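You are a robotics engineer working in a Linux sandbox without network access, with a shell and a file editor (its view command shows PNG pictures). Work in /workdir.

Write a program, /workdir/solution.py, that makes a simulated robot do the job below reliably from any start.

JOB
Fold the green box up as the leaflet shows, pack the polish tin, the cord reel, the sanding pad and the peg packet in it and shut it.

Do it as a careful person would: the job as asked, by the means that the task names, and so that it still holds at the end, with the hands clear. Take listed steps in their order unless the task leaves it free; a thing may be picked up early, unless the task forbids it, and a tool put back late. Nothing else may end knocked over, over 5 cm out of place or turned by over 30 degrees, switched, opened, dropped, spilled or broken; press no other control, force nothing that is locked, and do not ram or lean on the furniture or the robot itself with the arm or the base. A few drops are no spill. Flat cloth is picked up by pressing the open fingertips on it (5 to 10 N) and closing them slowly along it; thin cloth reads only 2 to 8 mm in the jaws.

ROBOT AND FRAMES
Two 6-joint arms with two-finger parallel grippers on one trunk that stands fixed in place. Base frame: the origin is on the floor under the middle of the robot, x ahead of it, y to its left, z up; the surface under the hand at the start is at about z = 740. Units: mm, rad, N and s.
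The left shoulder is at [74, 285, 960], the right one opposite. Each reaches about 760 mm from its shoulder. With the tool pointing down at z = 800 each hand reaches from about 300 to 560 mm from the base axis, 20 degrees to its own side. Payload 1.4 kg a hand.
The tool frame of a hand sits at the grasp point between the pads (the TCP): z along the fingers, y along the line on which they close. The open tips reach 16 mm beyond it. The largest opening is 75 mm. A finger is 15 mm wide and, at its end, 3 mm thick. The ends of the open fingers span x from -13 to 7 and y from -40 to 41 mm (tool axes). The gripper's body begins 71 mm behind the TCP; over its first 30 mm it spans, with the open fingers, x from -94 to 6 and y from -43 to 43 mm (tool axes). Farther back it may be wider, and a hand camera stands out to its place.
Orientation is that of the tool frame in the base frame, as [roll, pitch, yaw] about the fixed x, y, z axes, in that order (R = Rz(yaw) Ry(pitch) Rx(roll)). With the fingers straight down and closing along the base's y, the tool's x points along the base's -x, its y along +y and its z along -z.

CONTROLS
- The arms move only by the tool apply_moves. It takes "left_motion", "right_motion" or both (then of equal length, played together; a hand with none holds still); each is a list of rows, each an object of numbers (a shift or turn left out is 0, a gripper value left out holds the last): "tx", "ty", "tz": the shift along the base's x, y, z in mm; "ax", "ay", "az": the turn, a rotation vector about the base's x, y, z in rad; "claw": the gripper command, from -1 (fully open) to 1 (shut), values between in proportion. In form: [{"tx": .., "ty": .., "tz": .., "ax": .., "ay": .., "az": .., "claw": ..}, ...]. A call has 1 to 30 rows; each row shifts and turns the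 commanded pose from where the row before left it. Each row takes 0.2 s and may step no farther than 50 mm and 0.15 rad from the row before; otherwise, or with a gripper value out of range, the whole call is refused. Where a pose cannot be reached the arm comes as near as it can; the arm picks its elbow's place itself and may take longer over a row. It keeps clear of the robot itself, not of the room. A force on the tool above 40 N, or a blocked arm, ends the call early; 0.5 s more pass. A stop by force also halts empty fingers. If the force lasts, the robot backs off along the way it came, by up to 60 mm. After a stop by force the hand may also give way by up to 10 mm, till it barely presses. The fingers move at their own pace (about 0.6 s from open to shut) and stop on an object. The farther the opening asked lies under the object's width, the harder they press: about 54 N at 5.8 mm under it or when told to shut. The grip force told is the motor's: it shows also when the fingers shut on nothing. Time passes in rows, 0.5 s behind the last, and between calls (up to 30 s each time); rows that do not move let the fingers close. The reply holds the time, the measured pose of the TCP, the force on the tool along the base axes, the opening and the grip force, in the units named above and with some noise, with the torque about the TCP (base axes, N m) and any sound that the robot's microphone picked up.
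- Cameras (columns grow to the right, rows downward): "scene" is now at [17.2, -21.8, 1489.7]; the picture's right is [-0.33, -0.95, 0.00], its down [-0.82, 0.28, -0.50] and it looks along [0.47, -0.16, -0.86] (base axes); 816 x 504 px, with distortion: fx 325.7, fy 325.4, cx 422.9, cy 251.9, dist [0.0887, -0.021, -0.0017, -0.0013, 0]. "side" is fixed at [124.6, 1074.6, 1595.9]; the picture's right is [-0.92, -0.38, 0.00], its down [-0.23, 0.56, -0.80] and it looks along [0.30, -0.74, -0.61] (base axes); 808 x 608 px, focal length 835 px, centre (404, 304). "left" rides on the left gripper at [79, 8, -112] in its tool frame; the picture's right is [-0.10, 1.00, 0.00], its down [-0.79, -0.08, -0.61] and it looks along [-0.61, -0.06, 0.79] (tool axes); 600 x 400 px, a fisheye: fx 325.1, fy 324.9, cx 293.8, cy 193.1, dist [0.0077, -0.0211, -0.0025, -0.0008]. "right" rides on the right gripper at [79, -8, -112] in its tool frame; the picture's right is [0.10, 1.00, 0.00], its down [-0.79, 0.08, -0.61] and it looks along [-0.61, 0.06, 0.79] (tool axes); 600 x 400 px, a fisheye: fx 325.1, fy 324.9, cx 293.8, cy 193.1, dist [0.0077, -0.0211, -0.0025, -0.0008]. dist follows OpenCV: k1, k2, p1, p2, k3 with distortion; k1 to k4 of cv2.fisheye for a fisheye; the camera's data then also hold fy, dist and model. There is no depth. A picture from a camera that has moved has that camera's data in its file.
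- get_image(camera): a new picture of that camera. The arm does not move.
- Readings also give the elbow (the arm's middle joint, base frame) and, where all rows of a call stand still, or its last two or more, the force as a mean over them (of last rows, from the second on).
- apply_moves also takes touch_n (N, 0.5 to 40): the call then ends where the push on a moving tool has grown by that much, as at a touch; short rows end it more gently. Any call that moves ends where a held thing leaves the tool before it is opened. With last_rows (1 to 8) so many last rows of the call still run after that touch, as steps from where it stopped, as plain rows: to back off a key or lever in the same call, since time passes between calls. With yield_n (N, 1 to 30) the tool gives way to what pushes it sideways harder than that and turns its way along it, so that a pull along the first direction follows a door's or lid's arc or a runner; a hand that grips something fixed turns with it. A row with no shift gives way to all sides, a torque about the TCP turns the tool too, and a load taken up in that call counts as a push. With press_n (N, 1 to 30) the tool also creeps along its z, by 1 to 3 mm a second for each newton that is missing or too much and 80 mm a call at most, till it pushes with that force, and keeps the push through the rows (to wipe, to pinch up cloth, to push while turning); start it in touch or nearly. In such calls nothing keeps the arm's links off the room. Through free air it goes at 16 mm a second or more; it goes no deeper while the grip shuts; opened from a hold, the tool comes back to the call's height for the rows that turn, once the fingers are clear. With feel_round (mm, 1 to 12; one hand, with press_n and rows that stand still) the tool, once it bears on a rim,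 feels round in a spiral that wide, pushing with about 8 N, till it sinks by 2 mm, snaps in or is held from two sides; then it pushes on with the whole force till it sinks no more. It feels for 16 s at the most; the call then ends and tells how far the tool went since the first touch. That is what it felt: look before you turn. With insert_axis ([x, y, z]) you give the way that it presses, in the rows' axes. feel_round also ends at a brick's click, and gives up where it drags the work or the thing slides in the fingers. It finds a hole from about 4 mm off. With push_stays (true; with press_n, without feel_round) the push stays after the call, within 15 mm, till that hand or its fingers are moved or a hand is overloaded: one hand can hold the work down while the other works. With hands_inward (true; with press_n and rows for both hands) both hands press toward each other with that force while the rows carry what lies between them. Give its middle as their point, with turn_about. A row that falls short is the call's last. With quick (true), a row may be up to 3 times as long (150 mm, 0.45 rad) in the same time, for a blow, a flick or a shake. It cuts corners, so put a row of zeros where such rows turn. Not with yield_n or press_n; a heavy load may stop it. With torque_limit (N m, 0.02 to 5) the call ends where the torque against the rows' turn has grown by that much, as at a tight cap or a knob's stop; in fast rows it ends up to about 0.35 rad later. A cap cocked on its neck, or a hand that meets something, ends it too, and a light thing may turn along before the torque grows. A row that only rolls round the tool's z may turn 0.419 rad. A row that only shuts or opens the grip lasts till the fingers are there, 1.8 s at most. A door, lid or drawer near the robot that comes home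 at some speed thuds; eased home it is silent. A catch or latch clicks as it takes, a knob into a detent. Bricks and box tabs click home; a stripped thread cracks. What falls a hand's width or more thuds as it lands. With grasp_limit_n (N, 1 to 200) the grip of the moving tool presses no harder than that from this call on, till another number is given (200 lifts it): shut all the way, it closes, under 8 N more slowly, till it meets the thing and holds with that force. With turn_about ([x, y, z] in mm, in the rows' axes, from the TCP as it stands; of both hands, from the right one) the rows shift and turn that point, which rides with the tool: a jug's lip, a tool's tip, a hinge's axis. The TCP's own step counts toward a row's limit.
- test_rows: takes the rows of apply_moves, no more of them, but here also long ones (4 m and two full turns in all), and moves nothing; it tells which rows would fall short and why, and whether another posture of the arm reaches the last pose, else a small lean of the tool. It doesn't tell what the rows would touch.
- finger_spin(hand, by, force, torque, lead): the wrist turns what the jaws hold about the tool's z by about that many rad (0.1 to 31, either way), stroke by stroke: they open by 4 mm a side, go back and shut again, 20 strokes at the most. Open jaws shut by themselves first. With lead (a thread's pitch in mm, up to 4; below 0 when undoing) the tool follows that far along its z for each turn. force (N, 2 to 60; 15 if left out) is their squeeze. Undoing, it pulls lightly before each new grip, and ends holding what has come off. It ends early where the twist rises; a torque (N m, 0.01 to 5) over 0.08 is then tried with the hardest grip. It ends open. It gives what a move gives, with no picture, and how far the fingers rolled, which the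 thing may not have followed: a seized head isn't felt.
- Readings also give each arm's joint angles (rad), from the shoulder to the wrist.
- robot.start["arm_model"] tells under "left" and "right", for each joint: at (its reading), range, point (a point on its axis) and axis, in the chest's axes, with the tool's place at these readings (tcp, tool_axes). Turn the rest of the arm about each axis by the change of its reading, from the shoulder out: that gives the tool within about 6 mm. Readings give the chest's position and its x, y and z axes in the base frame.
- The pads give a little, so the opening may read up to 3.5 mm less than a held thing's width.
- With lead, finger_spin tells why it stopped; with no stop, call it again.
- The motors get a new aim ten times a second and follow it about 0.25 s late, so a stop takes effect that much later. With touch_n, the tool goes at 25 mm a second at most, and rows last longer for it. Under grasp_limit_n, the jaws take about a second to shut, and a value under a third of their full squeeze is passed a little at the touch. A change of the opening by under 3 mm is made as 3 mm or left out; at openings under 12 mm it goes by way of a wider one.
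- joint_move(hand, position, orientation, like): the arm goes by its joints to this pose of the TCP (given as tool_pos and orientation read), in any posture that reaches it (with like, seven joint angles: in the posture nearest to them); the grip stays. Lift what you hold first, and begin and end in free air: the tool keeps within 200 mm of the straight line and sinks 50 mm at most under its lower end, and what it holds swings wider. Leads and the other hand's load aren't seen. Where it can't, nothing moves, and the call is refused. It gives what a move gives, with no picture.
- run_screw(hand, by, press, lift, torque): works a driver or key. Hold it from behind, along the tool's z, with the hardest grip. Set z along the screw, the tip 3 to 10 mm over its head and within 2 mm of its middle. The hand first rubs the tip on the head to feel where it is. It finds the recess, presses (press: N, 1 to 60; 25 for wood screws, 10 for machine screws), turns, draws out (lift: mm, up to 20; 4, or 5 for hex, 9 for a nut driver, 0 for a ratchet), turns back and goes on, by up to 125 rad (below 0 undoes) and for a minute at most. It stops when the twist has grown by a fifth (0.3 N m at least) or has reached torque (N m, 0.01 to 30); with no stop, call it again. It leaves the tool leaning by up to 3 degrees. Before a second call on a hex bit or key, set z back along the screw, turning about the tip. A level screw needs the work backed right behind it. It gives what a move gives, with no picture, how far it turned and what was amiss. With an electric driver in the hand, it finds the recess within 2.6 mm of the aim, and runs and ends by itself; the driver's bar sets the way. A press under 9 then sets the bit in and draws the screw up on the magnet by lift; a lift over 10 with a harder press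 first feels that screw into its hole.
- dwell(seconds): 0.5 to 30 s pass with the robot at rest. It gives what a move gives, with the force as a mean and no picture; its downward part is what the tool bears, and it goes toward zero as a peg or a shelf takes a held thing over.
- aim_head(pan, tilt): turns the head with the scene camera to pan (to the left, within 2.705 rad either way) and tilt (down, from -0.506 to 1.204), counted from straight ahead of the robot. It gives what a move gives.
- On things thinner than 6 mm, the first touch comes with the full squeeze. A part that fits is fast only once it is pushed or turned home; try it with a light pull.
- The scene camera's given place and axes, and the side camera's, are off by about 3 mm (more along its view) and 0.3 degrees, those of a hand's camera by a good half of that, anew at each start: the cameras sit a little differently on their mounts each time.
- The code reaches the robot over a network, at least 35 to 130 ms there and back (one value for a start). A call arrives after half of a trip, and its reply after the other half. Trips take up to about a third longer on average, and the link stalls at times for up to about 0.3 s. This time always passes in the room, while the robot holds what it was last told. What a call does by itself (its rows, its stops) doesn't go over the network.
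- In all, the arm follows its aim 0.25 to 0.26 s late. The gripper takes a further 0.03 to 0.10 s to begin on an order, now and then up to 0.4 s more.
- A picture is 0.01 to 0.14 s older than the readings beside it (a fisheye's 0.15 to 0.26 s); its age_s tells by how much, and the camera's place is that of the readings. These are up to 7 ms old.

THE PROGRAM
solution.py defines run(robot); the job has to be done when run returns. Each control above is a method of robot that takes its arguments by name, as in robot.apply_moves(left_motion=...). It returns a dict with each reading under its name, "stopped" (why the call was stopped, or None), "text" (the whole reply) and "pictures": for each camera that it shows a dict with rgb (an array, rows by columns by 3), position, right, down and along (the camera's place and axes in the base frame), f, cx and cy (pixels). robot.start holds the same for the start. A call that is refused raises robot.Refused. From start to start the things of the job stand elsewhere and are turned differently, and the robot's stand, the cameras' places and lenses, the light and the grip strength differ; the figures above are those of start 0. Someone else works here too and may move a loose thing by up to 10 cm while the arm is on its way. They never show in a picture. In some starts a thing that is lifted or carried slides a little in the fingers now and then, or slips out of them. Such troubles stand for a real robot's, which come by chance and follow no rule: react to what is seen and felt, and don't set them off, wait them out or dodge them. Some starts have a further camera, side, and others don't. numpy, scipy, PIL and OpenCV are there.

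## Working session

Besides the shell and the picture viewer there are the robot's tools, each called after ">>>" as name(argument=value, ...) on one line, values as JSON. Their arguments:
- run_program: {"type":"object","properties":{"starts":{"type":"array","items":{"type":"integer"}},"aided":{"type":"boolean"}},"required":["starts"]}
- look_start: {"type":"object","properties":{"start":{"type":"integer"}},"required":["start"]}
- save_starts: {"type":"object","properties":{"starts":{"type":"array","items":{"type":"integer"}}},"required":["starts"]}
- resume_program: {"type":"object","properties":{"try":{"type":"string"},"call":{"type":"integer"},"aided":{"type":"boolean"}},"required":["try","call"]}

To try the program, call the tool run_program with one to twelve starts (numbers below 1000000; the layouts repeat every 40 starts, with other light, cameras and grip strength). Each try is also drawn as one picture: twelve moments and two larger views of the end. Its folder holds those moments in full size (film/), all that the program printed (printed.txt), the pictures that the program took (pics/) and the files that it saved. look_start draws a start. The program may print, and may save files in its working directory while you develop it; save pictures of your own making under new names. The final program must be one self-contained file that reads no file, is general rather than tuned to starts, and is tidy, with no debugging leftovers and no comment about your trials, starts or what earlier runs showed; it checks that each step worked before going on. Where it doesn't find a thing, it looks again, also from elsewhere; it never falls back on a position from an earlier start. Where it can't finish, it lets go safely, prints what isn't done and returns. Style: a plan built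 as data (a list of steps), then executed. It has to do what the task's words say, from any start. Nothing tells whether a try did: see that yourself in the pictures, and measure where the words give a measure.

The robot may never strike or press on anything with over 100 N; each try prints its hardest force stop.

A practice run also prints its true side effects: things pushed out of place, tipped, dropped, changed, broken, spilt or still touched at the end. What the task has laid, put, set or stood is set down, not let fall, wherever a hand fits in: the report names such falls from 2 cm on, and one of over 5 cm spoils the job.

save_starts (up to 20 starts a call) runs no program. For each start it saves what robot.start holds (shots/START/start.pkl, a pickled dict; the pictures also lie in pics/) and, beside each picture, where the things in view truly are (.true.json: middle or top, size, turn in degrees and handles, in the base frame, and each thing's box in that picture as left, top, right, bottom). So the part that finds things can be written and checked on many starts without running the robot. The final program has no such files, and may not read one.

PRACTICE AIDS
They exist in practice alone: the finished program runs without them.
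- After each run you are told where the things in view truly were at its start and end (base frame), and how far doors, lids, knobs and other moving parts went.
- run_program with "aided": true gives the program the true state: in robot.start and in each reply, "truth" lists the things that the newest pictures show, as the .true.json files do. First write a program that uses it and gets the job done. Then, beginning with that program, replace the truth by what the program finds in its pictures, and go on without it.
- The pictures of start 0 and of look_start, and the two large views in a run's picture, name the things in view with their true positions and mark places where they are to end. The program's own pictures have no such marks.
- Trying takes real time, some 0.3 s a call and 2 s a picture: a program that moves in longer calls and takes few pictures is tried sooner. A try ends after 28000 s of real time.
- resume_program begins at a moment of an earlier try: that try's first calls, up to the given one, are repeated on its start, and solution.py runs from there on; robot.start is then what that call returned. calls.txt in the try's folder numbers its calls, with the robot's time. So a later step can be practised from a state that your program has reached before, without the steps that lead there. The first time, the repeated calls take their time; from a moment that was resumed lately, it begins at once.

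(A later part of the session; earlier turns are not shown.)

```bash
cd /workdir && cat src/p5.py
```

```text
# ---------------------------------------------------------------- ways of folding

class Crease:
    """Keys in the plane square to a crease: x runs from the crease over the panel that stays, and z up."""

    def __init__(self, box, u, v, yaw, spin, pitch=0):
        self.frame, self.spin, self.pitch = box.frame @ flat(u, v, yaw), wrap(spin - yaw), pitch
        self.plane = self.frame[:3, :3] @ np.diag([1., 0, 1]) @ self.frame[:3, :3].T

    def key(self, point, tilt, opening, finger=1, push=(0, 0), pitch=0, toe=0, **more):
        """A key for the fingertip that is the farther along x (finger 1) or the other (-1); tilt points the hand along x."""
        R = lean(0, tilt, self.spin + toe * np.sign(self.spin)) @ ry(-self.pitch - pitch)
        more.setdefault('tip', (-3, finger * np.sign(R[0, 1]) * opening / 2, 16))
        return Key(self.frame, (point[0], 0, point[1]), R, opening, (push[0], 0, push[1]), **more)

    def peg(self, outer, inner, **more):
        """A key that puts the two fingertips at two points."""
        dx, dz = np.subtract(inner, outer)
        return self.key(outer, np.degrees(np.arctan2(dz, dx)), np.hypot(dx, dz), -1, **more)

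    def suit(self, rig, hand, inset):
        """Lean the hand along the crease as little as lets it raise a flap there; gives the keys that ask most of the arm."""
        def hardest(pitch):
            self.pitch = pitch
            return [self.key((x, z), -roll, opening, push=(0, -press)) for x, z, roll, opening, press in
                    ((inset, 100, 0, 75, 0), (inset, 3, 24, 75, 20), (inset, 3, 0, 75, 22), (0, 4, 30, 3, 8))]

        return hardest(max((5, 10, 16, 22, 28), key=lambda pitch: rig.ease(hand, *hardest(pitch)) - 0.3 * pitch))

    def centre_on(self, rig, hand):
        """Shift the plane's origin to the card that the hand has pinched."""
        x, y, _ = at(inv(self.frame) @ rig.tool(hand), TIP)
        self.frame = self.frame @ flat(x, y)


def stand_by(rig, *hands):
    """Take hands to the ends of the box, from where their cameras see it."""
    for hand in hands:
        rig.lift(hand)
        spin = 0.85 * INWARD[hand]
        key = Key(BENCH, (rig.box['x'] - 40, rig.box['y'] + (390 if hand == LEFT else -310), 130), lean(spin, 10, spin), 75)
        if norm(key.p - rig.last[hand].p) > 15:
            rig.go(hand, key, key.but(rows=2), step=40)


def inspect(rig, *scans):
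    stand_by(rig, *HANDS)
    rig.track(*HANDS, scans=scans)


def hold_down(rig, hand, v):
    """Pin the box to the bench with the fingertips."""
    key = Key(rig.box.frame, (0, v, 3), facing(hand, 35), 20, tip=HEEL)
    rig.hover(hand, key, 85)
    rig.go(hand, key.over(10), key.but(rows=2), key.but(push=vec(0, 0, -15), rows=3))


def hold_side(rig, hand, su, angle, v):
    """Pinch a standing side, hold it at an angle and press it on the bench; gives the keys that let it go."""
    grip, frame = Grip(hand, su, v), rig.box.frame
    grip.take(rig)
    rig.go(hand, grip.key(frame, push=15, rows=3), grip.key(frame, 3, angle, 15, rows=4))
    return [grip.key(frame, push=15, rows=2), grip.key(frame, rows=3), grip.key(frame, 40, rows=4), grip.key(frame, 40).back(120)]


def pinch_up(rig, hand, crease, length, inset, tops=(18, 24)):
    """Raise a flat flap: one fingertip pins the card inside the crease, the other works the flap up from its edge.

    First the hand rolls up with the edge caught on the finger's low corner; then it rocks while the fingers shut.
    """
    def key(roll, opening, press=22, side=0, x=inset, **more):
        return crease.key((x, 3), -roll, opening, push=(side, -press), toe=7 * bool(top), **more)

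    def squeeze():
        rig.go(hand, key(dip, wide).over(40), key(dip, wide).over(8), key(dip, wide, 0, rows=2), key(dip, wide, rows=3))
        rig.go(hand, key(dip, wide - 9, side=3, rows=5, grip=True), grasp_limit_n=16)
        return rig.opening(hand)

    def prise(span):
        if span > length + 4:
            rolls = *np.linspace(dip, top, 5)[1:], top
            rig.go(hand, *[key(roll, span - 0.15 * roll, 22 - roll / 7, rows=2, grip=True) for roll in rolls], retries=0)

    def rock_shut(span):
        for turn in range(1, 10):
            if span > 0.6 * length and rig.miss(hand, key(dip, span)) @ crease.frame[:3, 0] < inset + 3:
                rig.go(hand, key(dip, span - 4, side=2, pitch=13 * (-1) ** turn, rows=4, grip=True), retries=0)
                span = rig.opening(hand)

    top, wide, dip = tops[0], min(75, length + inset + 8), (-2, -1.2, -2.8)[rig.retry % 3]
    crease.suit(rig, hand, inset)
    rig.hover(hand, key(dip, wide), 75)
    for top in (*tops, 0, tops[-1], 0, tops[-1], 0):
        with suppress(Stopped):
            (prise if top else rock_shut)(squeeze())
            if 1.2 < rig.opening(hand) < 0.7 * length:
                top = 0
                rig.go(hand, key(0, 3, 14, x=0, rows=6, grip=True), key(0, 3, 10, x=0, rows=3, grip=True), grasp_limit_n=22, retries=0)
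        if 1.2 < rig.opening(hand) < 8:
            return crease.centre_on(rig, hand)
        loose = rig.last[hand].but(grip=False, opening=min(rig.opening(hand) + 12, wide), push=vec(0, 0, -8), rows=3)
        rig.go(hand, loose, loose.over(25, rows=2), key(dip, wide).over(40, rows=3), grasp_limit_n=200)
    raise Trouble('the flap has not come up')


def break_crease(rig, hand, crease, roll):
    """Bend a pinched flap beyond upright, so that it keeps standing."""
    rig.go(hand, crease.key((0, 3), 0, 14, push=(0, -8), rows=4), crease.key((0, 3), 0, 2.8, push=(0, -8), rows=4, grip=True), grasp_limit_n=200)
    rig.go(hand, crease.key((0, 4), -roll, 2.8, push=(0, -8), rows=6, grip=True))
    rig.wait(3)
    rig.go(hand, crease.key((0, 4), 0, 2.8, push=(0, -5), rows=4, grip=True))


def raise_flap(rig, name, place, length, inset):
    """Make a flap stand up on its own; place gives its crease, as for Crease."""
    def is_up():
        crease = Crease(rig.box, *place)
        rig.go(LEFT, crease.suit(rig, LEFT, inset)[0].but(rows=3), step=40)
        rig.track(LEFT, scans=[{name: (0, 100)}])
        return rig.box[name] > 35

    rig.park(RIGHT)
    if not is_up():
        crease = Crease(rig.box, *place)
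        pinch_up(rig, LEFT, crease, length, inset)
        break_crease(rig, LEFT, crease, 30)
        rig.go(LEFT, crease.key((0, 3), 0, 40, push=(0, -3), rows=4), crease.key((0, 75), 0, 40))
        rig.expect({name: 65})
        if not is_up():
            raise Trouble(f'the {name} is not up')


def sweep(rig, hand, crease, tilt, radius, rest, top, presses=(), brace=0):
    """Push a standing flap far over with the shut fingers, since it springs back by over a third."""
    def key(angle, force=0, off=4.5, **more):
        normal = vec(sin(angle), cos(angle))
        point = vec(-radius * cos(angle), HALF + radius * sin(angle)) - off * normal
        return crease.key((point[0], max(point[1], 7)), brace * ramp(angle, 70, 130), 0, push=force * normal, pitch=tilt, **more)

    def spring(angle):
        return max(0, 220 * np.radians(angle - max(60, 0.58 * angle)) / radius)

    def reached():
        x, _, z = at(inv(crease.frame) @ rig.tool(hand), TIP)
        return np.degrees(np.arctan2(z - HALF, -x) + 4.5 / np.hypot(x, z))

    rest = min(rest, 66)
    start = crease.key((-(radius + 10) * cos(rest) - 18, (radius + 10) * sin(rest) - 9), 0, 0, pitch=tilt)
    rig.hover(hand, start, 95)
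    rig.go(hand, start)
    angle, bias = 90, rig.servo(hand, [key(90, 3)], mask=crease.plane, gain=1, step=8)
    for _ in range(7):
        *angles, angle = np.linspace(angle, min(reached() + 24, top), 5)[1:]
        bias = rig.servo(hand, [key(a, spring(a)) for a in (*angles, angle)], bias, passes=1, mask=crease.plane, gain=1, step=8)
        if reached() > top - 9:
            break
    for angle, force in presses:
        pressing = key(angle, force, rows=4).but(bias * (1, 1, 0))
        with suppress(Stopped):
            rig.go(hand, pressing, pressing, step=8, retries=0)
    rig.wait(3)
    rig.go(hand, *[key(a, 0.4 * spring(a)) for a in np.linspace(angle - 8, 58, 6)], key(58).over(95), step=12)


def swing_ear(rig, hand, name, su, sv, top):
    """Push an ear of a held side in, far enough that it springs back to square."""
    def key(angle, off=7, force=0):
        T = rig.box.but({SIDE[su]: 86, name: angle}).panels()[name]
        point = at(inv(rig.box.frame) @ T, (su * 103.5, sv * 123.3, -off))
        return Key(rig.box.frame, point, facing(hand, 35), 0).but(push=T[:3, 2] * (force, force, 0))

    reached, bias = max(-80, min(rig.box[name] - 36, 60)), 0
    rig.hover(hand, key(reached), 100)
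    rig.go(hand, key(reached))
    for angle in (a for a in (40, 100, top - 20, top) if a > reached):
        keys = [key(a, force=1.5) for a in np.linspace(reached, angle, 6)[1:]]
        bias, reached = rig.servo(hand, keys, bias, passes=1 + (angle == top), step=10), angle
    rig.wait(4)
    rig.go(hand, key(120), key(95, 9), key(75, 12), key(75, 12).over(100), step=15)


# ---------------------------------------------------------------- the leaflet's steps

def side_crease(su, v, spin):
    return su * 86.5, v, 90 + 90 * su, spin


def side_to_raise(rig, pitch):
    """The flat side that the left hand can best raise where the blank lies now, leaning no more than given, and its crease."""
    choices = []
    for su, v, spin in product([su for su in SIDE if su not in standing(rig)], (40, 0, -40), (-90, 90)):
        crease, (x, y, _) = Crease(rig.box, *side_crease(su, v, spin)), at(rig.box.frame, (su * 148, v, 0))
        keys = crease.suit(rig, LEFT, 20)
        ease = rig.ease(LEFT, *keys)
        if ease > 3 and crease.pitch <= pitch and x > rig.bench.edge(y) and all(rig.fits(LEFT, key, 0) for key in keys):
            choices.append((0.3 * crease.pitch - ease + 4 * su + 0.02 * v * np.sign(spin), su, side_crease(su, v, spin), keys))
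    choices.sort(key=lambda choice: choice[0])
    return next(((su, place) for _, su, place, keys in choices if rig.allowed(LEFT, *keys, margin=8)), (None, None))


def raise_sides(rig, count):
    """Raise so many of the sides: the first where the blank lies, so that the box can be towed by it."""
    for y, pitch in ((0, 22), (70, 22), (130, 28), (180, 28), (180, 28))[min(rig.retry, 2):]:
        if len(standing(rig)) < count:
            if standing(rig):
                place_box(rig, 134 * (FAR in standing(rig)), WORK_Y + y)
            rig.park(RIGHT)
            su, place = side_to_raise(rig, pitch)
            if place:
                raise_flap(rig, SIDE[su], place, 48, 20)
            elif not standing(rig):
                nudge_blank(rig)
    if len(standing(rig)) < count:
        raise Trouble('a side is out of reach')


def set_side(rig, su):
    name, ears = SIDE[su], (FRONT_EAR[su], BACK_EAR[su])
    for harder in (0, 3):
        place_box(rig)
        hold_down(rig, LEFT, 58)
        rig.track(RIGHT)
        sweep(rig, RIGHT, Crease(rig.box, *side_crease(su, -28, INWARD[RIGHT])), 30, 36, rig.box[name], 132,
              ((142, 10), (150, 16), (155, 22 + harder)), 18 * (su == FAR))
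        rig.expect({name: 94, **dict.fromkeys(ears, -42)})
        inspect(rig, {name: (60, 105)}, *[{ear: (-60, 10)} for ear in ears])
        if rig.box[name] > 86:
            return
    raise Trouble(f'the {name} does not stay upright')


def fold_ear(rig, su, sv):
    name, top, least = (BACK_EAR[su], 165, 88) if sv > 0 else (FRONT_EAR[su], 154, 76)
    hand, holder = (LEFT, RIGHT) if sv > 0 else (RIGHT, LEFT)
    for further in (0, 6):
        place_box(rig)
        release = hold_side(rig, holder, su, 85, -55 if sv > 0 else 35)
        rig.track(hand)
        swing_ear(rig, hand, name, su, sv, top + further)
        stand_by(rig, hand)
        rig.go(holder, *release)
        rig.expect({SIDE[su]: 90, name: least + 8})
        inspect(rig, {name: (-60, 115)})
        if rig.box[name] > least:
            return
    raise Trouble(f'the {name} does not stay in')


def raise_front(rig):
    """Crease the inner wall, and draw the front wall up by it."""
    def key(angle, roll, force=0):
        x, z = 48.1 * vec(-cos(angle), sin(angle)) + 6.8 * vec(-cos(angle + 10), sin(angle + 10))
        return front.key((x + HALF, z + 3.4), -roll, 2.8, push=(force * sin(angle), force * cos(angle)), rows=3, grip=True)

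    if rig.box['front wall'] < 18:
        place_box(rig)
        inner = Crease(rig.box, 0, -141.4, 90, 0)
        pinch_up(rig, RIGHT, inner, 47, 21, (29, 29))
        break_crease(rig, RIGHT, inner, 35)
        rig.expect({'inner wall': 84, 'wall top': 6})
        rig.track(LEFT)
        release = hold_side(rig, LEFT, NEAR, 90, 35)
        rig.track()
        front = Crease(rig.box, 0, -86.5, 90, 0)
        rig.go(RIGHT, key(20, 0, 3), key(40, 5, 3), key(60, 12, 3), key(75, 18, 3))
        rig.wait(2)
        rig.go(RIGHT, key(60, 12), key(40, 8), front.key((-26, 39), -8, 30, rows=3), front.key((-16, 105), -8, 30))
        stand_by(rig, RIGHT)
        rig.go(LEFT, *release)
        rig.expect({'front wall': 36, 'inner wall': 56})
        inspect(rig, {'front wall': (0, 70)}, {'inner wall': (0, 90)})
    if rig.box['front wall'] < 18 or rig.box['inner wall'] < 30:
        raise Trouble('the front wall is not up')


def roll_front(rig):
    """Stand the front wall against the ears and roll the inner wall over them, with the fingers as a peg."""
    place_box(rig)
    release = hold_side(rig, LEFT, NEAR, 90, 35)
    rig.track(RIGHT)
    front = Crease(rig.box, 5, -86.5, 90, 0)
    across = np.eye(3) - np.outer(front.frame[:3, 0], front.frame[:3, 0])
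    rig.hover(RIGHT, front.key((-95, 20), 55, 46, -1), 100)
    rig.go(RIGHT, front.key((-85, 20), 55, 46, -1), front.key((-45, 24), 55, 46, -1))
    bias = rig.servo(RIGHT, [front.key((-1, 30), 55, 46, -1, (5, 0))], mask=across, step=8)
    for height, inner, push, pitch in ((30, (30, 56), (5, -3), 5), (28, (32, 42), (4, -4), 12),
                                       (24, (28, 30), (3, -4), 20), (22, (19, 22), (2, -4), 28)):
        bias = rig.servo(RIGHT, [front.peg((-1, height), inner, push=push, pitch=pitch)], bias, mask=across, limit=10, step=8)
    rig.go(RIGHT, front.key((-1, 20), 0, 9, -1, (0, -8), 28, rows=5, grip=True), grasp_limit_n=20)
    front.centre_on(rig, RIGHT)
    if rig.opening(RIGHT) > 14:
        rig.go(RIGHT, *[front.key((0, 20), 0, 10, pitch=pitch, tip=TIP, rows=4, grip=True) for pitch in (28, 28, 18, 28, 18, 28)], grasp_limit_n=200)
    rig.go(RIGHT, front.key((0, 20), 0, 10, push=(0, -4), pitch=28, tip=TIP, rows=3, grip=True))
    rig.go(LEFT, *release)
    rig.expect({'front wall': 91, 'wall top': 57, 'inner wall': 122, FRONT_EAR[NEAR]: 90, FRONT_EAR[FAR]: 90})
    if not 6 < rig.opening(RIGHT) < 24:
        raise Trouble('the inner wall has not rolled over')
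    return front


def lock_front(rig):
    """With the fingertips on the floor as a stop for the inner wall, press on the wall's top till the tabs click."""
    def stop(v, z, push=(0, 0, 0), **more):
        return Key(rig.box.frame, (-25, v, z), lean(-90, 46), 9, push, **more)

    def press(x, tilt):
        def key(z, force=0, rows=4):
            return front.key((x, z), tilt, 0, push=(0.1 * force, -force), rows=rows)

        bias = rig.servo(RIGHT, [key(62)], passes=1, mask=LEVEL, gain=1)
        rig.go(RIGHT, key(60, rows=2).but(bias), key(54, 6).but(bias))
        if rig.miss(RIGHT, key(54))[2] < 8:
            rig.go(RIGHT, *[key(z, force).but(bias) for z, force in ((53, 12), (52, 20), (51, 27), (51, 27))])
        rig.go(RIGHT, key(54, rows=5).but(bias), key(62))

    front, heard = roll_front(rig), len(rig.sounds)
    rig.track()
    rig.go(LEFT, stop(110, 120), stop(40, 90), stop(-52, 25), step=30)
    rig.sync(LEFT)
    rig.go(LEFT, stop(-63, 16), stop(-72, 16, (0, -3, 0), rows=4), stop(-72, 8, (0, -3, -4), rows=3), stop(-72, 8, (0, -3, -15), rows=3))
    front.centre_on(rig, RIGHT)
    rig.go(RIGHT, *[front.key((0, z), 0, 28, pitch=28, tip=TIP, rows=rows) for z, rows in ((20, 4), (70, 1))], grasp_limit_n=200)
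    front.spin -= 55
    rig.hover(RIGHT, front.key((2, 72), 4, 0), 72)
    for x, opening in ((2, 14), (3, 18), (1, 22), (2, 26)):
        if len(rig.sounds) < heard + 2:
            rig.go(LEFT, rig.last[LEFT].but(opening=opening))
            press(x, 4)
    rig.go(RIGHT, front.key((-15, 90), 6, 0))
    rig.go(LEFT, stop(-66, 12, rows=4), stop(-40, 40), stop(0, 100))
    if len(rig.sounds) < heard + 2:
        rig.expect({'front wall': 52, 'wall top': 35, 'inner wall': 71})
        raise Trouble('the tabs have not clicked')
    stand_by(rig, LEFT)
    rig.hover(RIGHT, front.key((3, 70), -8, 0), 70)
    press(3, -8)
    rig.expect({'front wall': 90, 'wall top': 90, 'inner wall': 90})
    inspect(rig, {'front wall': (30, 95)})
    if rig.box['front wall'] < 80:
        raise Trouble('the front wall does not stay upright')


def wing_crease(su, v):
    return su * 82, v, 90 + 90 * su, INWARD[LEFT]


def raise_lid_flap(rig, name, place):
    if rig.box[name] < 35:
        place_box(rig, 123 * (name == WING[NEAR]))
    raise_flap(rig, name, place, 40, 24)


def set_wing(rig, su):
    name = WING[su]
    for top in (168, 174):
        place_box(rig)
        hold_down(rig, RIGHT, 152)
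        rig.track(LEFT)
        sweep(rig, LEFT, Crease(rig.box, *wing_crease(su, 250)), 25, 30, rig.box[name], top)
        rig.expect({name: 95})
        inspect(rig, {name: (60, 115)})
        if rig.box[name] > 87:
            return
    raise Trouble(f'the {name} does not stay upright')


# ---------------------------------------------------------------- packing and shutting

PLACES = {'cord reel': (41, -32), 'sanding pad': (33, 40), 'peg packet': (-28, -34), 'polish tin': (-38, 38)}


def misplaced(rig, name):
    """Whether a thing lies so far off its place that it would hinder its neighbours or the lid's wings."""
    x, y, yaw = rig.things[name]
    u, v = at(inv(rig.box.frame), (x, y, TABLE))[:2] - PLACES[name]
    return abs(u) > 7 or abs(v) > 11 or not is_round(name) and abs(wrap(yaw - rig.box['yaw'], 180)) > 14


def pack(rig, name):
    """Set a thing down in its place in the box; take it anew if it has come to lie there in any other way."""
    carried = 0
    for _ in range(6):
        rig.park(*HANDS)
        rig.track()
        find_things(rig)
        if name not in rig.things:
            raise Trouble(f'the {name} is not found')
        if carried and not misplaced(rig, name):
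            return
        grasp = close_in(rig, name, [rig.box.frame @ pose(np.eye(3), (*PLACES[name], 2 * HALF))], (20, 26, 15))
        if carried and not misplaced(rig, name) or in_box(rig, rig.things[name]) and (carried > 1 or not grasp):
            return
        if grasp:
            carry(rig, name, grasp, 72)
            carried += 1
        else:
            set_aside(rig, name, [rig.box.frame])
    raise Trouble(f'the {name} cannot be taken')


def on_lid(wall, lid, length, off=0):
    """A point of the lid in the back crease's plane, for the slopes of the back wall and the lid."""
    return vec(-48 * cos(wall) - length * cos(lid) - off * sin(lid), HALF + 48 * sin(wall) + length * sin(lid) - off * cos(lid))


def find_lid(rig, *hands):
    """Look how the back wall and the lid stand; gives where the lid ends, in the back crease's plane."""
    stand_by(rig, *hands)
    rig.track(*HANDS, scans=[{'back wall': (0, 90), 'lid': (0, 95)}, {'tuck': (20, 100)}])
    return on_lid(rig.box['back wall'], rig.box['back wall'] + rig.box['lid'], 163)


def raise_lid(rig, end):
    """Draw the lid and the back wall up by the tuck, so that a hand can get behind them."""
    def key(angle, tilt, opening=3, depth=8, dx=0, **more):
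        point = (on_lid(angle, angle, 163) if angle else end) + depth * vec(sin(tilt), cos(tilt)) + (dx, 0)
        return back.key(point, -tilt, opening, tip=(3, 0, 16), **more)

    back = Crease(rig.box, 15, 86.5, -90, 0, 38)
    rig.hover(LEFT, key(0, 0, 44, dx=-8), 90 + end[1])
    rig.go(LEFT, key(0, 0, 44, dx=-6), key(0, 0, 14, dx=-2, rows=3), key(0, 0, rows=5, grip=True), grasp_limit_n=200)
    if not 1 < rig.opening(LEFT) < 5:
        raise Trouble('the tuck is not in the fingers')
    angles = [angle for angle in (10, 20, 30, 40, 50, 60, 70, 78) if 211 * sin(angle) > end[1]]
    rig.go(LEFT, *[key(angle, max(0, 0.88 * angle - 30), grip=True) for angle in angles], step=15)
    rig.wait(2)
    rig.go(LEFT, key(65, 30, grip=True), key(55, 22, grip=True), key(45, 15, grip=True), key(45, 15, 40, rows=4), key(45, 15, 40, 60), step=15)
    rig.go(LEFT, back.key((-250, 230), 0, 60))
    rig.expect({'back wall': 24})


def lid_peg(back, slope):
    """One fingertip keeps the back wall upright while the other bears on the lid."""
    return back.peg((-4, 32), on_lid(90, slope, 55, 1.5), push=(2.5 * sin(slope), 2.5 * cos(slope)), rows=3)


def push_lid_over(rig):
    """From behind, push the back wall upright and the lid over the box, and hold them so."""
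    def key(wall, lid, length, tilt, opening, force, **more):
        return back.key(on_lid(wall, lid, length, 3), tilt, opening, push=(force * sin(lid), force * cos(lid)), **more)

    back = Crease(rig.box, 0, 86.5, -90, 0)
    rig.go(LEFT, back.key((-280, 120), 58, 0, pitch=25), back.key((-255, 42), 58, 0, pitch=25), step=30)
    rig.sync(LEFT)
    rig.go(LEFT, back.key((-170, 42), 58, 0))
    slopes = ((38, 40), (45, 50), (61, 65), (68, 75), (78, 85), (85, 95))
    rig.go(LEFT, *[key(wall, lid, 145, 58, 0, 0.5) for wall, lid in slopes], step=15)
    rig.go(LEFT, key(88, 95, 90, 55, 0, 1), key(90, 95, 55, 55, 0, 1.5), key(90, 95, 55, 55, 60, 1.5, rows=5), step=15)
    rig.go(LEFT, *[key(90, lid, 55, 55, 60, 2.5, rows=3) for lid in (110, 125)], *[lid_peg(back, slope) for slope in (140, 148, 155)], step=8)
    rig.expect({'back wall': 91, 'lid': 65})
    return back


def tuck_in(rig, held):
    """Bring the lid to where its tuck hangs just over the front wall, then press the tuck back and down behind that."""
    def key(x, z, push=(0, 0), opening=30, rows=3):
        return back.key((x, z), -58, opening, push=push, rows=rows)

    slope, back = 155, held
    rig.go(RIGHT, back.key((190, 25), -50, 0), key(225, 70, rows=1))
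    for _ in range(7):
        rig.go(RIGHT, key(215, 135, rows=1))
        rig.track(RIGHT, scans=[{'lid': (40, 95)}, {'tuck': (20, 100)}])
        back, excess = Crease(rig.box, 0, 86.5, -90, 0), rig.box['back wall'] + rig.box['lid'] - 155
        if abs(excess) > 4:
            slope -= np.clip(excess, -8, 8)
            rig.go(LEFT, lid_peg(held, slope))
            continue
        edge = on_lid(90, 155 + excess, 163)
        rig.go(RIGHT, key(*edge + (39, 5)))
        rig.sync(RIGHT)
        rig.go(RIGHT, key(*edge + (22, -16)), key(*edge + (16, -24), (-2, -1)), key(157, edge[1] - 34, (-5, -1)), key(159, 70, (-5, -1)), step=8)
        if rig.miss(RIGHT, rig.last[RIGHT])[2] > -9:
            rig.go(RIGHT, key(160.5, 56, (-5, -1)), key(160, 56, (-3, -3), 23, 4), key(161, 56, (-2, -4), 16, 4), step=8)
            return rig.go(RIGHT, key(175, 64, opening=16), key(190, 100, opening=16))
        rig.go(RIGHT, key(175, 100))
    raise Trouble('the tuck will not go in')


def press_lid(rig):
    """Press the lid's front edge down till it lies flush."""
    def flush(z, force=0):
        return back.key((169.5, z), -3, 22, push=(0, -force), rows=4)

    back = Crease(rig.box, 0, 86.5, -90, 0)
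    rig.go(RIGHT, flush(100))
    rig.servo(RIGHT, [flush(78)], mask=LEVEL)
    bias = rig.last[RIGHT].p - flush(78).p
    rig.go(RIGHT, *[flush(z, force).but(bias) for z, force in ((62, 2), (53, 6), (51, 12))], step=8)
    rig.wait(2)
    rig.go(RIGHT, flush(53).but(bias), flush(120))


def shut_lid(rig):
    end = find_lid(rig, *HANDS) if rig.retry else on_lid(0, 0, 163)
    if end[0] > 150:
        press_lid(rig)
    else:
        back = Crease(rig.box, 0, 86.5, -90, 0)
        rig.hover(RIGHT, back.key((200, 25), -50, 0), 80)
        rig.go(RIGHT, back.key((190, 25), -50, 0), back.key((176, 25), -50, 0, rows=3))
        for _ in range(2):
            if end[1] < 62:
                raise_lid(rig, end)
                end = find_lid(rig, LEFT)
        if end[1] < 62:
            raise Trouble('the lid does not stay up')
        tuck_in(rig, push_lid_over(rig))
        press_lid(rig)
        hold = rig.last[LEFT].but(push=np.zeros(3), rows=1)
        rig.go(LEFT, *[hold.but(back.frame[:3, :3] @ step) for step in ((-20, 0, 20), (-50, 0, 70))])
    rig.expect({'back wall': 88, 'lid': 92, 'tuck': 88})
    inspect(rig, {'back wall': (30, 92)}, {'lid': (30, 100)})
    if rig.box['back wall'] + rig.box['lid'] < 174:
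        raise Trouble('the lid is not shut')
```

>>> run_program(starts=[44,49,50,75,59,65,41,43,5,56], aided=true)

```text
start 44: the program ran to its end; ended at 287 s after 180 calls; force stops 0; side effects: none; picture: runs/094_start44/film.png
truly, at the start (base frame, mm): green box middle [446.0, 99.0, 741.0], turned 24.0 degrees; polish tin middle [434.0, -201.0, 750.0], turned -57.0 degrees; green box inside top [445.0, 101.0, 743.0], turned 24.0 degrees; cord reel middle [648.0, -217.0, 751.0], turned -11.0 degrees; sanding pad middle [558.0, -149.0, 750.0], turned -65.0 degrees; peg packet middle [492.0, -350.0, 750.0], turned 159.0 degrees; green box left side middle [345.0, 55.0, 741.0], turned to 0.0 degrees (shut 90.0, open 0.0); green box left back ear middle [301.0, 156.0, 741.0], turned to 0.0 degrees (shut 90.0, open 0.0); green box back wall middle [402.0, 201.0, 741.0], turned to -0.0 degrees (shut 90.0, open 0.0); green box left front ear middle [390.0, -48.0, 741.0], turned to -0.0 degrees (shut 90.0, open 0.0); green box left lid wing middle [266.0, 260.0, 741.0], turned to 0.0 degrees (shut 90.0, open 0.0); green box front wall middle [490.0, -2.0, 741.0], turned to -0.0 degrees (shut 90.0, open 0.0); green box lid middle [359.0, 297.0, 741.0], turned to -0.0 degrees (shut 90.0, open 0.0); green box wall top middle [501.0, -27.0, 741.0], turned to -0.0 degrees (shut 90.0, open 0.0); green box right side middle [547.0, 144.0, 741.0], turned to 0.0 degrees (shut 90.0, open 0.0); green box right back ear middle [503.0, 244.0, 741.0], turned to 0.0 degrees (shut 90.0, open 0.0)
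truly, at the end (base frame, mm): green box middle [441.0, 98.0, 742.0], turned 23.0 degrees; polish tin middle [434.0, -201.0, 750.0], turned -57.0 degrees; green box inside top [441.0, 99.0, 743.0], turned 23.0 degrees; cord reel middle [648.0, -217.0, 751.0], turned -11.0 degrees; sanding pad middle [558.0, -149.0, 750.0], turned -65.0 degrees; peg packet middle [492.0, -350.0, 750.0], turned 159.0 degrees; green box lid flap middle [317.0, 390.0, 741.0], turned to 0.0 degrees (shut 90.0, open 0.0); green box lid middle [357.0, 297.0, 741.0], turned to 0.0 degrees (shut 90.0, open 0.0); green box left lid wing middle [263.0, 260.0, 741.0], turned to 0.0 degrees (shut 90.0, open 0.0); green box right lid wing middle [448.0, 339.0, 742.0], turned to 0.1 degrees (shut 90.0, open 0.0); green box back wall middle [398.0, 200.0, 742.0], turned to -0.0 degrees (shut 90.0, open 0.0); green box left back ear middle [296.0, 156.0, 742.0], turned to 0.2 degrees (shut 90.0, open 0.0); green box right back ear middle [500.0, 243.0, 742.0], turned to 0.2 degrees (shut 90.0, open 0.0); green box left side middle [339.0, 55.0, 742.0], turned to 0.1 degrees (shut 90.0, open 0.0); green work shorts middle [552.0, -714.0, 768.0], its own corners (two of the hem, then the upper outer ends) [[609.0, -660.0, 741.0], [590.0, -809.0, 741.0], [544.0, -749.0, 764.0], [487.0, -576.0, 742.0]], the middle of its top edge [555.0, -635.0, 766.0], 22% lying open; green box left front ear middle [384.0, -49.0, 742.0], turned to 0.3 degrees (shut 90.0, open 0.0)
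truly, parts that move: green box left side turns from 90 (shut) to 0 (open) degrees: 0 at the start, -1 to 8 on the way, 0.1 at the end; green box left back ear turns from 90 (shut) to 0 (open) degrees: 0 at the start, 0 to 0.2 on the way, 0.2 at the end; green box back wall turns from 90 (shut) to 0 (open) degrees: -0 at the start, -0 to 0.2 on the way, -0 at the end; green box left front ear turns from 90 (shut) to 0 (open) degrees: -0 at the start, -0 to 0.3 on the way, 0.3 at the end; green box left lid wing turns from 90 (shut) to 0 (open) degrees: 0 at the start, 0 to 0 on the way, 0 at the end; green box front wall turns from 90 (shut) to 0 (open) degrees: -0 at the start, -0.2 to 0.3 on the way, -0 at the end; green box lid turns from 90 (shut) to 0 (open) degrees: -0 at the start, -0.1 to -0 on the way, 0 at the end; green box wall top turns from 90 (shut) to 0 (open) degrees: -0 at the start, -0 to 5.2 on the way, 1.4 at the end

start 49: the program ran to its end; ended at 280 s after 179 calls; force stops 0; side effects: none; picture: runs/094_start49/film.png
truly, at the start (base frame, mm): green box middle [405.0, 184.0, 741.0], turned 17.0 degrees; polish tin middle [364.0, -248.0, 750.0], turned -107.0 degrees; green box inside top [404.0, 185.0, 743.0], turned 17.0 degrees; cord reel middle [383.0, -131.0, 751.0], turned 84.0 degrees; sanding pad middle [291.0, -177.0, 750.0], turned 2.0 degrees; peg packet middle [470.0, -259.0, 750.0], turned -71.0 degrees; green box left side middle [299.0, 151.0, 741.0], turned to 0.0 degrees (shut 90.0, open 0.0); green box left front ear middle [332.0, 44.0, 741.0], turned to -0.0 degrees (shut 90.0, open 0.0); green box front wall middle [437.0, 78.0, 741.0], turned to -0.0 degrees (shut 90.0, open 0.0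); green box wall top middle [445.0, 51.0, 741.0], turned to -0.0 degrees (shut 90.0, open 0.0); green box inner wall middle [453.0, 26.0, 741.0], turned to 0.0 degrees (shut 90.0, open 0.0); green box left back ear middle [267.0, 257.0, 741.0], turned to 0.0 degrees (shut 90.0, open 0.0); green box back wall middle [373.0, 289.0, 741.0], turned to -0.0 degrees (shut 90.0, open 0.0); green box right side middle [511.0, 216.0, 741.0], turned to 0.0 degrees (shut 90.0, open 0.0); green box right front ear middle [543.0, 108.0, 741.0], turned to -0.0 degrees (shut 90.0, open 0.0); green box right back ear middle [479.0, 321.0, 741.0], turned to 0.0 degrees (shut 90.0, open 0.0)
truly, at the end (base frame, mm): green box middle [390.0, 182.0, 742.0], turned 15.0 degrees; polish tin middle [364.0, -248.0, 750.0], turned -107.0 degrees; green box inside top [389.0, 184.0, 743.0], turned 15.0 degrees; cord reel middle [383.0, -131.0, 751.0], turned 84.0 degrees; sanding pad middle [291.0, -177.0, 750.0], turned 2.0 degrees; peg packet middle [470.0, -259.0, 750.0], turned -71.0 degrees; green box lid middle [333.0, 391.0, 741.0], turned to 0.0 degrees (shut 90.0, open 0.0); green box left lid wing middle [235.0, 367.0, 742.0], turned to 0.0 degrees (shut 90.0, open 0.0); green box lid flap middle [306.0, 488.0, 741.0], turned to 0.0 degrees (shut 90.0, open 0.0); green box right lid wing middle [429.0, 420.0, 742.0], turned to 0.0 degrees (shut 90.0, open 0.0); green box back wall middle [361.0, 289.0, 742.0], turned to -0.0 degrees (shut 90.0, open 0.0); green box left back ear middle [254.0, 259.0, 742.0], turned to 0.7 degrees (shut 90.0, open 0.0); green box right back ear middle [467.0, 317.0, 742.0], turned to 0.1 degrees (shut 90.0, open 0.0); green work shorts middle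 [452.0, -614.0, 768.0], its own corners (two of the hem, then the upper outer ends) [[509.0, -560.0, 741.0], [490.0, -709.0, 741.0], [444.0, -648.0, 764.0], [387.0, -476.0, 742.0]], the middle of its top edge [456.0, -535.0, 766.0], 22% lying open; green box left side middle [283.0, 153.0, 742.0], turned to 0.1 degrees (shut 90.0, open 0.0); green box right side middle [497.0, 211.0, 742.0], turned to 0.3 degrees (shut 90.0, open 0.0)
truly, parts that move: green box left side turns from 90 (shut) to 0 (open) degrees: 0 at the start, -0.3 to 10.2 on the way, 0.1 at the end; green box left front ear turns from 90 (shut) to 0 (open) degrees: -0 at the start, -0 to 0.5 on the way, 0.5 at the end; green box front wall turns from 90 (shut) to 0 (open) degrees: -0 at the start, -0.2 to 0.2 on the way, 0 at the end; green box wall top turns from 90 (shut) to 0 (open) degrees: -0 at the start, -0 to 5.5 on the way, 1.3 at the end; green box inner wall turns from 90 (shut) to 0 (open) degrees: 0 at the start, -0.2 to 5 on the way, 0.7 at the end; green box left back ear turns from 90 (shut) to 0 (open) degrees: 0 at the start, 0 to 0.8 on the way, 0.7 at the end; green box back wall turns from 90 (shut) to 0 (open) degrees: -0 at the start, -0 to 0.1 on the way, -0 at the end; green box right side turns from 90 (shut) to 0 (open) degrees: 0 at the start, 0 to 10 on the way, 0.3 at the end

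start 50: the program ran to its end; ended at 279 s after 178 calls; force stops 1, the hardest at 40 N; side effects: none; picture: runs/094_start50/film.png
truly, at the start (base frame, mm): green box middle [390.0, 202.0, 741.0], turned 34.0 degrees; polish tin middle [468.0, -122.0, 750.0], turned 16.0 degrees; green box inside top [389.0, 203.0, 743.0], turned 34.0 degrees; cord reel middle [533.0, -21.0, 751.0], turned -89.0 degrees; sanding pad middle [536.0, -206.0, 750.0], turned -151.0 degrees; peg packet middle [385.0, -238.0, 750.0], turned 121.0 degrees; green box left side middle [298.0, 140.0, 741.0], turned to 0.0 degrees (shut 90.0, open 0.0); green box left front ear middle [361.0, 47.0, 741.0], turned to -0.0 degrees (shut 90.0, open 0.0); green box left back ear middle [237.0, 231.0, 741.0], turned to 0.0 degrees (shut 90.0, open 0.0); green box front wall middle [452.0, 110.0, 741.0], turned to -0.0 degrees (shut 90.0, open 0.0); green box wall top middle [467.0, 88.0, 741.0], turned to -0.0 degrees (shut 90.0, open 0.0); green box inner wall middle [482.0, 65.0, 741.0], turned to -0.0 degrees (shut 90.0, open 0.0); green box back wall middle [328.0, 294.0, 741.0], turned to -0.0 degrees (shut 90.0, open 0.0); green work shorts middle [502.0, -614.0, 768.0], its own corners (two of the hem, then the upper outer ends) [[559.0, -560.0, 741.0], [540.0, -709.0, 741.0], [494.0, -649.0, 764.0], [437.0, -476.0, 742.0]], the middle of its top edge [505.0, -535.0, 766.0], 22% lying open; green box left lid wing middle [183.0, 327.0, 741.0], turned to 0.0 degrees (shut 90.0, open 0.0); green box right side middle [481.0, 264.0, 741.0], turned to 0.0 degrees (shut 90.0, open 0.0)
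truly, at the end (base frame, mm): green box middle [388.0, 207.0, 742.0], turned 33.0 degrees; polish tin middle [468.0, -122.0, 750.0], turned 16.0 degrees; green box inside top [387.0, 209.0, 743.0], turned 33.0 degrees; cord reel middle [533.0, -21.0, 751.0], turned -89.0 degrees; sanding pad middle [536.0, -206.0, 750.0], turned -151.0 degrees; peg packet middle [385.0, -238.0, 750.0], turned 121.0 degrees; green box lid middle [269.0, 388.0, 741.0], turned to -0.0 degrees (shut 90.0, open 0.0); green box right lid wing middle [352.0, 446.0, 742.0], turned to 0.0 degrees (shut 90.0, open 0.0); green box lid flap middle [214.0, 473.0, 741.0], turned to 0.0 degrees (shut 90.0, open 0.0); green box left lid wing middle [183.0, 336.0, 741.0], turned to -0.0 degrees (shut 90.0, open 0.0); green box back wall middle [327.0, 300.0, 741.0], turned to 0.0 degrees (shut 90.0, open 0.0); green box right back ear middle [420.0, 360.0, 742.0], turned to 0.1 degrees (shut 90.0, open 0.0); green box left back ear middle [235.0, 239.0, 742.0], turned to 0.2 degrees (shut 90.0, open 0.0); green box right side middle [480.0, 268.0, 742.0], turned to 0.2 degrees (shut 90.0, open 0.0); green box left side middle [295.0, 147.0, 742.0], turned to 0.3 degrees (shut 90.0, open 0.0); green work shorts middle [502.0, -614.0, 768.0], its own corners (two of the hem, then the upper outer ends) [[559.0, -560.0, 741.0], [540.0, -709.0, 741.0], [494.0, -649.0, 764.0], [437.0, -476.0, 742.0]], the middle of its top edge [505.0, -535.0, 766.0], 22% lying open
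truly, parts that move: green box left side turns from 90 (shut) to 0 (open) degrees: 0 at the start, -1 to 9.1 on the way, 0.3 at the end; green box left front ear turns from 90 (shut) to 0 (open) degrees: -0 at the start, -0 to 0.2 on the way, 0.2 at the end; green box left back ear turns from 90 (shut) to 0 (open) degrees: 0 at the start, 0 to 0.2 on the way, 0.2 at the end; green box front wall turns from 90 (shut) to 0 (open) degrees: -0 at the start, -0.2 to 0.1 on the way, -0 at the end; green box wall top turns from 90 (shut) to 0 (open) degrees: -0 at the start, -0 to 5.6 on the way, 1.3 at the end; green box inner wall turns from 90 (shut) to 0 (open) degrees: -0 at the start, -0 to 5.3 on the way, 0.7 at the end; green box back wall turns from 90 (shut) to 0 (open) degrees: -0 at the start, -0.1 to 0.2 on the way, 0 at the end; green box left lid wing turns from 90 (shut) to 0 (open) degrees: 0 at the start, 0 to 0 on the way, -0 at the end

start 75: the program ran to its end; ended at 276 s after 180 calls; force stops 0; side effects: none; picture: runs/094_start75/film.png
truly, at the start (base frame, mm): green box middle [418.0, 223.0, 741.0], turned -11.0 degrees; polish tin middle [318.0, -3.0, 750.0], turned -22.0 degrees; green box inside top [418.0, 225.0, 743.0], turned -11.0 degrees; cord reel middle [444.0, -160.0, 751.0], turned -72.0 degrees; sanding pad middle [490.0, -70.0, 750.0], turned 8.0 degrees; peg packet middle [400.0, -39.0, 750.0], turned 90.0 degrees; green box left side middle [309.0, 244.0, 741.0], turned to 0.0 degrees (shut 90.0, open 0.0); green box left front ear middle [288.0, 134.0, 741.0], turned to -0.0 degrees (shut 90.0, open 0.0); green box left back ear middle [330.0, 352.0, 741.0], turned to 0.0 degrees (shut 90.0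, open 0.0); green box front wall middle [397.0, 114.0, 741.0], turned to -0.0 degrees (shut 90.0, open 0.0); green box back wall middle [439.0, 332.0, 741.0], turned to -0.0 degrees (shut 90.0, open 0.0); green box wall top middle [391.0, 87.0, 741.0], turned to -0.0 degrees (shut 90.0, open 0.0); green work shorts middle [452.0, -564.0, 768.0], its own corners (two of the hem, then the upper outer ends) [[509.0, -510.0, 741.0], [490.0, -659.0, 741.0], [444.0, -599.0, 764.0], [387.0, -426.0, 742.0]], the middle of its top edge [455.0, -485.0, 766.0], 22% lying open; green box inner wall middle [386.0, 61.0, 741.0], turned to 0.0 degrees (shut 90.0, open 0.0); green box right side middle [526.0, 202.0, 741.0], turned to 0.0 degrees (shut 90.0, open 0.0); green box left lid wing middle [361.0, 458.0, 741.0], turned to 0.0 degrees (shut 90.0, open 0.0)
truly, at the end (base frame, mm): green box middle [405.0, 227.0, 742.0], turned -13.0 degrees; polish tin middle [318.0, -3.0, 750.0], turned -22.0 degrees; green box inside top [405.0, 229.0, 743.0], turned -13.0 degrees; cord reel middle [444.0, -160.0, 751.0], turned -72.0 degrees; sanding pad middle [490.0, -70.0, 750.0], turned 8.0 degrees; peg packet middle [400.0, -39.0, 750.0], turned 90.0 degrees; green box left back ear middle [322.0, 359.0, 742.0], turned to 0.4 degrees (shut 90.0, open 0.0); green box left lid wing middle [356.0, 464.0, 742.0], turned to 0.0 degrees (shut 90.0, open 0.0); green box left side middle [297.0, 252.0, 742.0], turned to 0.1 degrees (shut 90.0, open 0.0); green box back wall middle [430.0, 335.0, 742.0], turned to -0.0 degrees (shut 90.0, open 0.0); green box lid middle [453.0, 438.0, 741.0], turned to 0.0 degrees (shut 90.0, open 0.0); green work shorts middle [452.0, -564.0, 768.0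], its own corners (two of the hem, then the upper outer ends) [[509.0, -510.0, 741.0], [490.0, -659.0, 741.0], [444.0, -599.0, 764.0], [387.0, -426.0, 742.0]], the middle of its top edge [455.0, -485.0, 766.0], 22% lying open; green box lid flap middle [476.0, 536.0, 741.0], turned to 0.0 degrees (shut 90.0, open 0.0); green box right lid wing middle [552.0, 418.0, 742.0], turned to 0.0 degrees (shut 90.0, open 0.0); green box left front ear middle [272.0, 142.0, 742.0], turned to 0.2 degrees (shut 90.0, open 0.0); green box right back ear middle [537.0, 310.0, 742.0], turned to 0.1 degrees (shut 90.0, open 0.0)
truly, parts that move: green box left side turns from 90 (shut) to 0 (open) degrees: 0 at the start, -0.3 to 9.8 on the way, 0.1 at the end; green box left front ear turns from 90 (shut) to 0 (open) degrees: -0 at the start, -0 to 0.2 on the way, 0.2 at the end; green box left back ear turns from 90 (shut) to 0 (open) degrees: 0 at the start, 0 to 0.4 on the way, 0.4 at the end; green box front wall turns from 90 (shut) to 0 (open) degrees: -0 at the start, -0.2 to 0.2 on the way, -0 at the end; green box back wall turns from 90 (shut) to 0 (open) degrees: -0 at the start, -0.1 to 0.2 on the way, -0 at the end; green box wall top turns from 90 (shut) to 0 (open) degrees: -0 at the start, -0 to 5.6 on the way, 1.3 at the end; green box inner wall turns from 90 (shut) to 0 (open) degrees: 0 at the start, 0 to 5.3 on the way, 0.8 at the end; green box right side turns from 90 (shut) to 0 (open) degrees: 0 at the start, 0 to 9.3 on the way, 0.5 at the end

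start 59: the program ran to its end; ended at 270 s after 179 calls; force stops 0; side effects: none; picture: runs/094_start59/film.png
truly, at the start (base frame, mm): green box middle [510.0, 169.0, 741.0], turned 41.0 degrees; polish tin middle [374.0, -257.0, 750.0], turned 79.0 degrees; green box inside top [508.0, 170.0, 743.0], turned 41.0 degrees; cord reel middle [411.0, -99.0, 751.0], turned 162.0 degrees; sanding pad middle [503.0, -72.0, 750.0], turned -147.0 degrees; peg packet middle [644.0, -217.0, 750.0], turned 66.0 degrees; green box left back ear middle [354.0, 178.0, 741.0], turned to 0.0 degrees (shut 90.0, open 0.0); green box left side middle [427.0, 95.0, 741.0], turned to 0.0 degrees (shut 90.0, open 0.0); green box left lid wing middle [289.0, 266.0, 741.0], turned to 0.0 degrees (shut 90.0, open 0.0); green box back wall middle [436.0, 252.0, 741.0], turned to -0.0 degrees (shut 90.0, open 0.0); green box lid middle [366.0, 331.0, 741.0], turned to -0.0 degrees (shut 90.0, open 0.0); green box left front ear middle [501.0, 11.0, 741.0], turned to -0.0 degrees (shut 90.0, open 0.0); green box lid flap middle [299.0, 406.0, 741.0], turned to 0.0 degrees (shut 90.0, open 0.0); green box front wall middle [583.0, 86.0, 741.0], turned to -0.0 degrees (shut 90.0, open 0.0); green box right back ear middle [519.0, 324.0, 741.0], turned to 0.0 degrees (shut 90.0, open 0.0); green box right lid wing middle [440.0, 400.0, 741.0], turned to 0.0 degrees (shut 90.0, open 0.0)
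truly, at the end (base frame, mm): green box middle [504.0, 176.0, 742.0], turned 41.0 degrees; polish tin middle [374.0, -257.0, 750.0], turned 79.0 degrees; green box inside top [503.0, 177.0, 743.0], turned 41.0 degrees; cord reel middle [411.0, -99.0, 751.0], turned 162.0 degrees; sanding pad middle [503.0, -72.0, 750.0], turned -147.0 degrees; peg packet middle [644.0, -217.0, 750.0], turned 66.0 degrees; green box lid flap middle [294.0, 414.0, 742.0], turned to 0.2 degrees (shut 90.0, open 0.0); green box lid middle [361.0, 338.0, 741.0], turned to 0.0 degrees (shut 90.0, open 0.0); green box left lid wing middle [284.0, 274.0, 742.0], turned to 0.0 degrees (shut 90.0, open 0.0); green box right lid wing middle [434.0, 407.0, 742.0], turned to 0.2 degrees (shut 90.0, open 0.0); green box back wall middle [431.0, 259.0, 742.0], turned to -0.0 degrees (shut 90.0, open 0.0); green box left back ear middle [348.0, 185.0, 742.0], turned to 0.9 degrees (shut 90.0, open 0.0); green box right back ear middle [514.0, 332.0, 742.0], turned to 1.0 degrees (shut 90.0, open 0.0); green box left side middle [421.0, 103.0, 742.0], turned to 0.2 degrees (shut 90.0, open 0.0); green work shorts middle [552.0, -664.0, 768.0], its own corners (two of the hem, then the upper outer ends) [[609.0, -610.0, 741.0], [590.0, -759.0, 741.0], [544.0, -699.0, 764.0], [487.0, -526.0, 742.0]], the middle of its top edge [555.0, -585.0, 766.0], 22% lying open; green box right side middle [587.0, 249.0, 742.0], turned to 0.6 degrees (shut 90.0, open 0.0)
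truly, parts that move: green box left back ear turns from 90 (shut) to 0 (open) degrees: 0 at the start, 0 to 1.5 on the way, 0.9 at the end; green box left side turns from 90 (shut) to 0 (open) degrees: 0 at the start, -0.3 to 8 on the way, 0.2 at the end; green box left lid wing turns from 90 (shut) to 0 (open) degrees: 0 at the start, 0 to 0 on the way, 0 at the end; green box back wall turns from 90 (shut) to 0 (open) degrees: -0 at the start, -0.1 to 0.2 on the way, -0 at the end; green box lid turns from 90 (shut) to 0 (open) degrees: -0 at the start, -0.2 to 0.1 on the way, 0 at the end; green box left front ear turns from 90 (shut) to 0 (open) degrees: -0 at the start, -0 to 0.3 on the way, 0.3 at the end; green box lid flap turns from 90 (shut) to 0 (open) degrees: 0 at the start, 0 to 0.2 on the way, 0.2 at the end; green box front wall turns from 90 (shut) to 0 (open) degrees: -0 at the start, -0 to 0.4 on the way, 0.3 at the end

start 65: the program ran to its end; ended at 139 s after 94 calls; force stops 0; side effects: none; picture: runs/094_start65/film.png
truly, at the start (base frame, mm): green box middle [522.0, 272.0, 741.0], turned -172.0 degrees; polish tin middle [540.0, -179.0, 750.0], turned 77.0 degrees; green box inside top [523.0, 271.0, 743.0], turned -172.0 degrees; cord reel middle [428.0, -191.0, 751.0], turned 71.0 degrees; sanding pad middle [414.0, -86.0, 750.0], turned -136.0 degrees; peg packet middle [494.0, -270.0, 750.0], turned 31.0 degrees; green box right back ear middle [429.0, 147.0, 741.0], turned to 0.0 degrees (shut 90.0, open 0.0); green box right side middle [413.0, 256.0, 741.0], turned to 0.0 degrees (shut 90.0, open 0.0); green box right lid wing middle [455.0, 41.0, 741.0], turned to 0.0 degrees (shut 90.0,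 open 0.0); green box back wall middle [539.0, 163.0, 741.0], turned to -0.0 degrees (shut 90.0, open 0.0); green box right front ear middle [397.0, 368.0, 741.0], turned to -0.0 degrees (shut 90.0, open 0.0); green box lid middle [554.0, 59.0, 741.0], turned to 0.0 degrees (shut 90.0, open 0.0); green box front wall middle [506.0, 382.0, 741.0], turned to -0.0 degrees (shut 90.0, open 0.0); green box lid flap middle [569.0, -41.0, 741.0], turned to 0.0 degrees (shut 90.0, open 0.0); green work shorts middle [552.0, -664.0, 768.0], its own corners (two of the hem, then the upper outer ends) [[609.0, -610.0, 741.0], [590.0, -759.0, 741.0], [544.0, -699.0, 764.0], [487.0, -526.0, 742.0]], the middle of its top edge [555.0, -585.0, 766.0], 22% lying open; green box wall top middle [502.0, 409.0, 741.0], turned to -0.0 degrees (shut 90.0, open 0.0)
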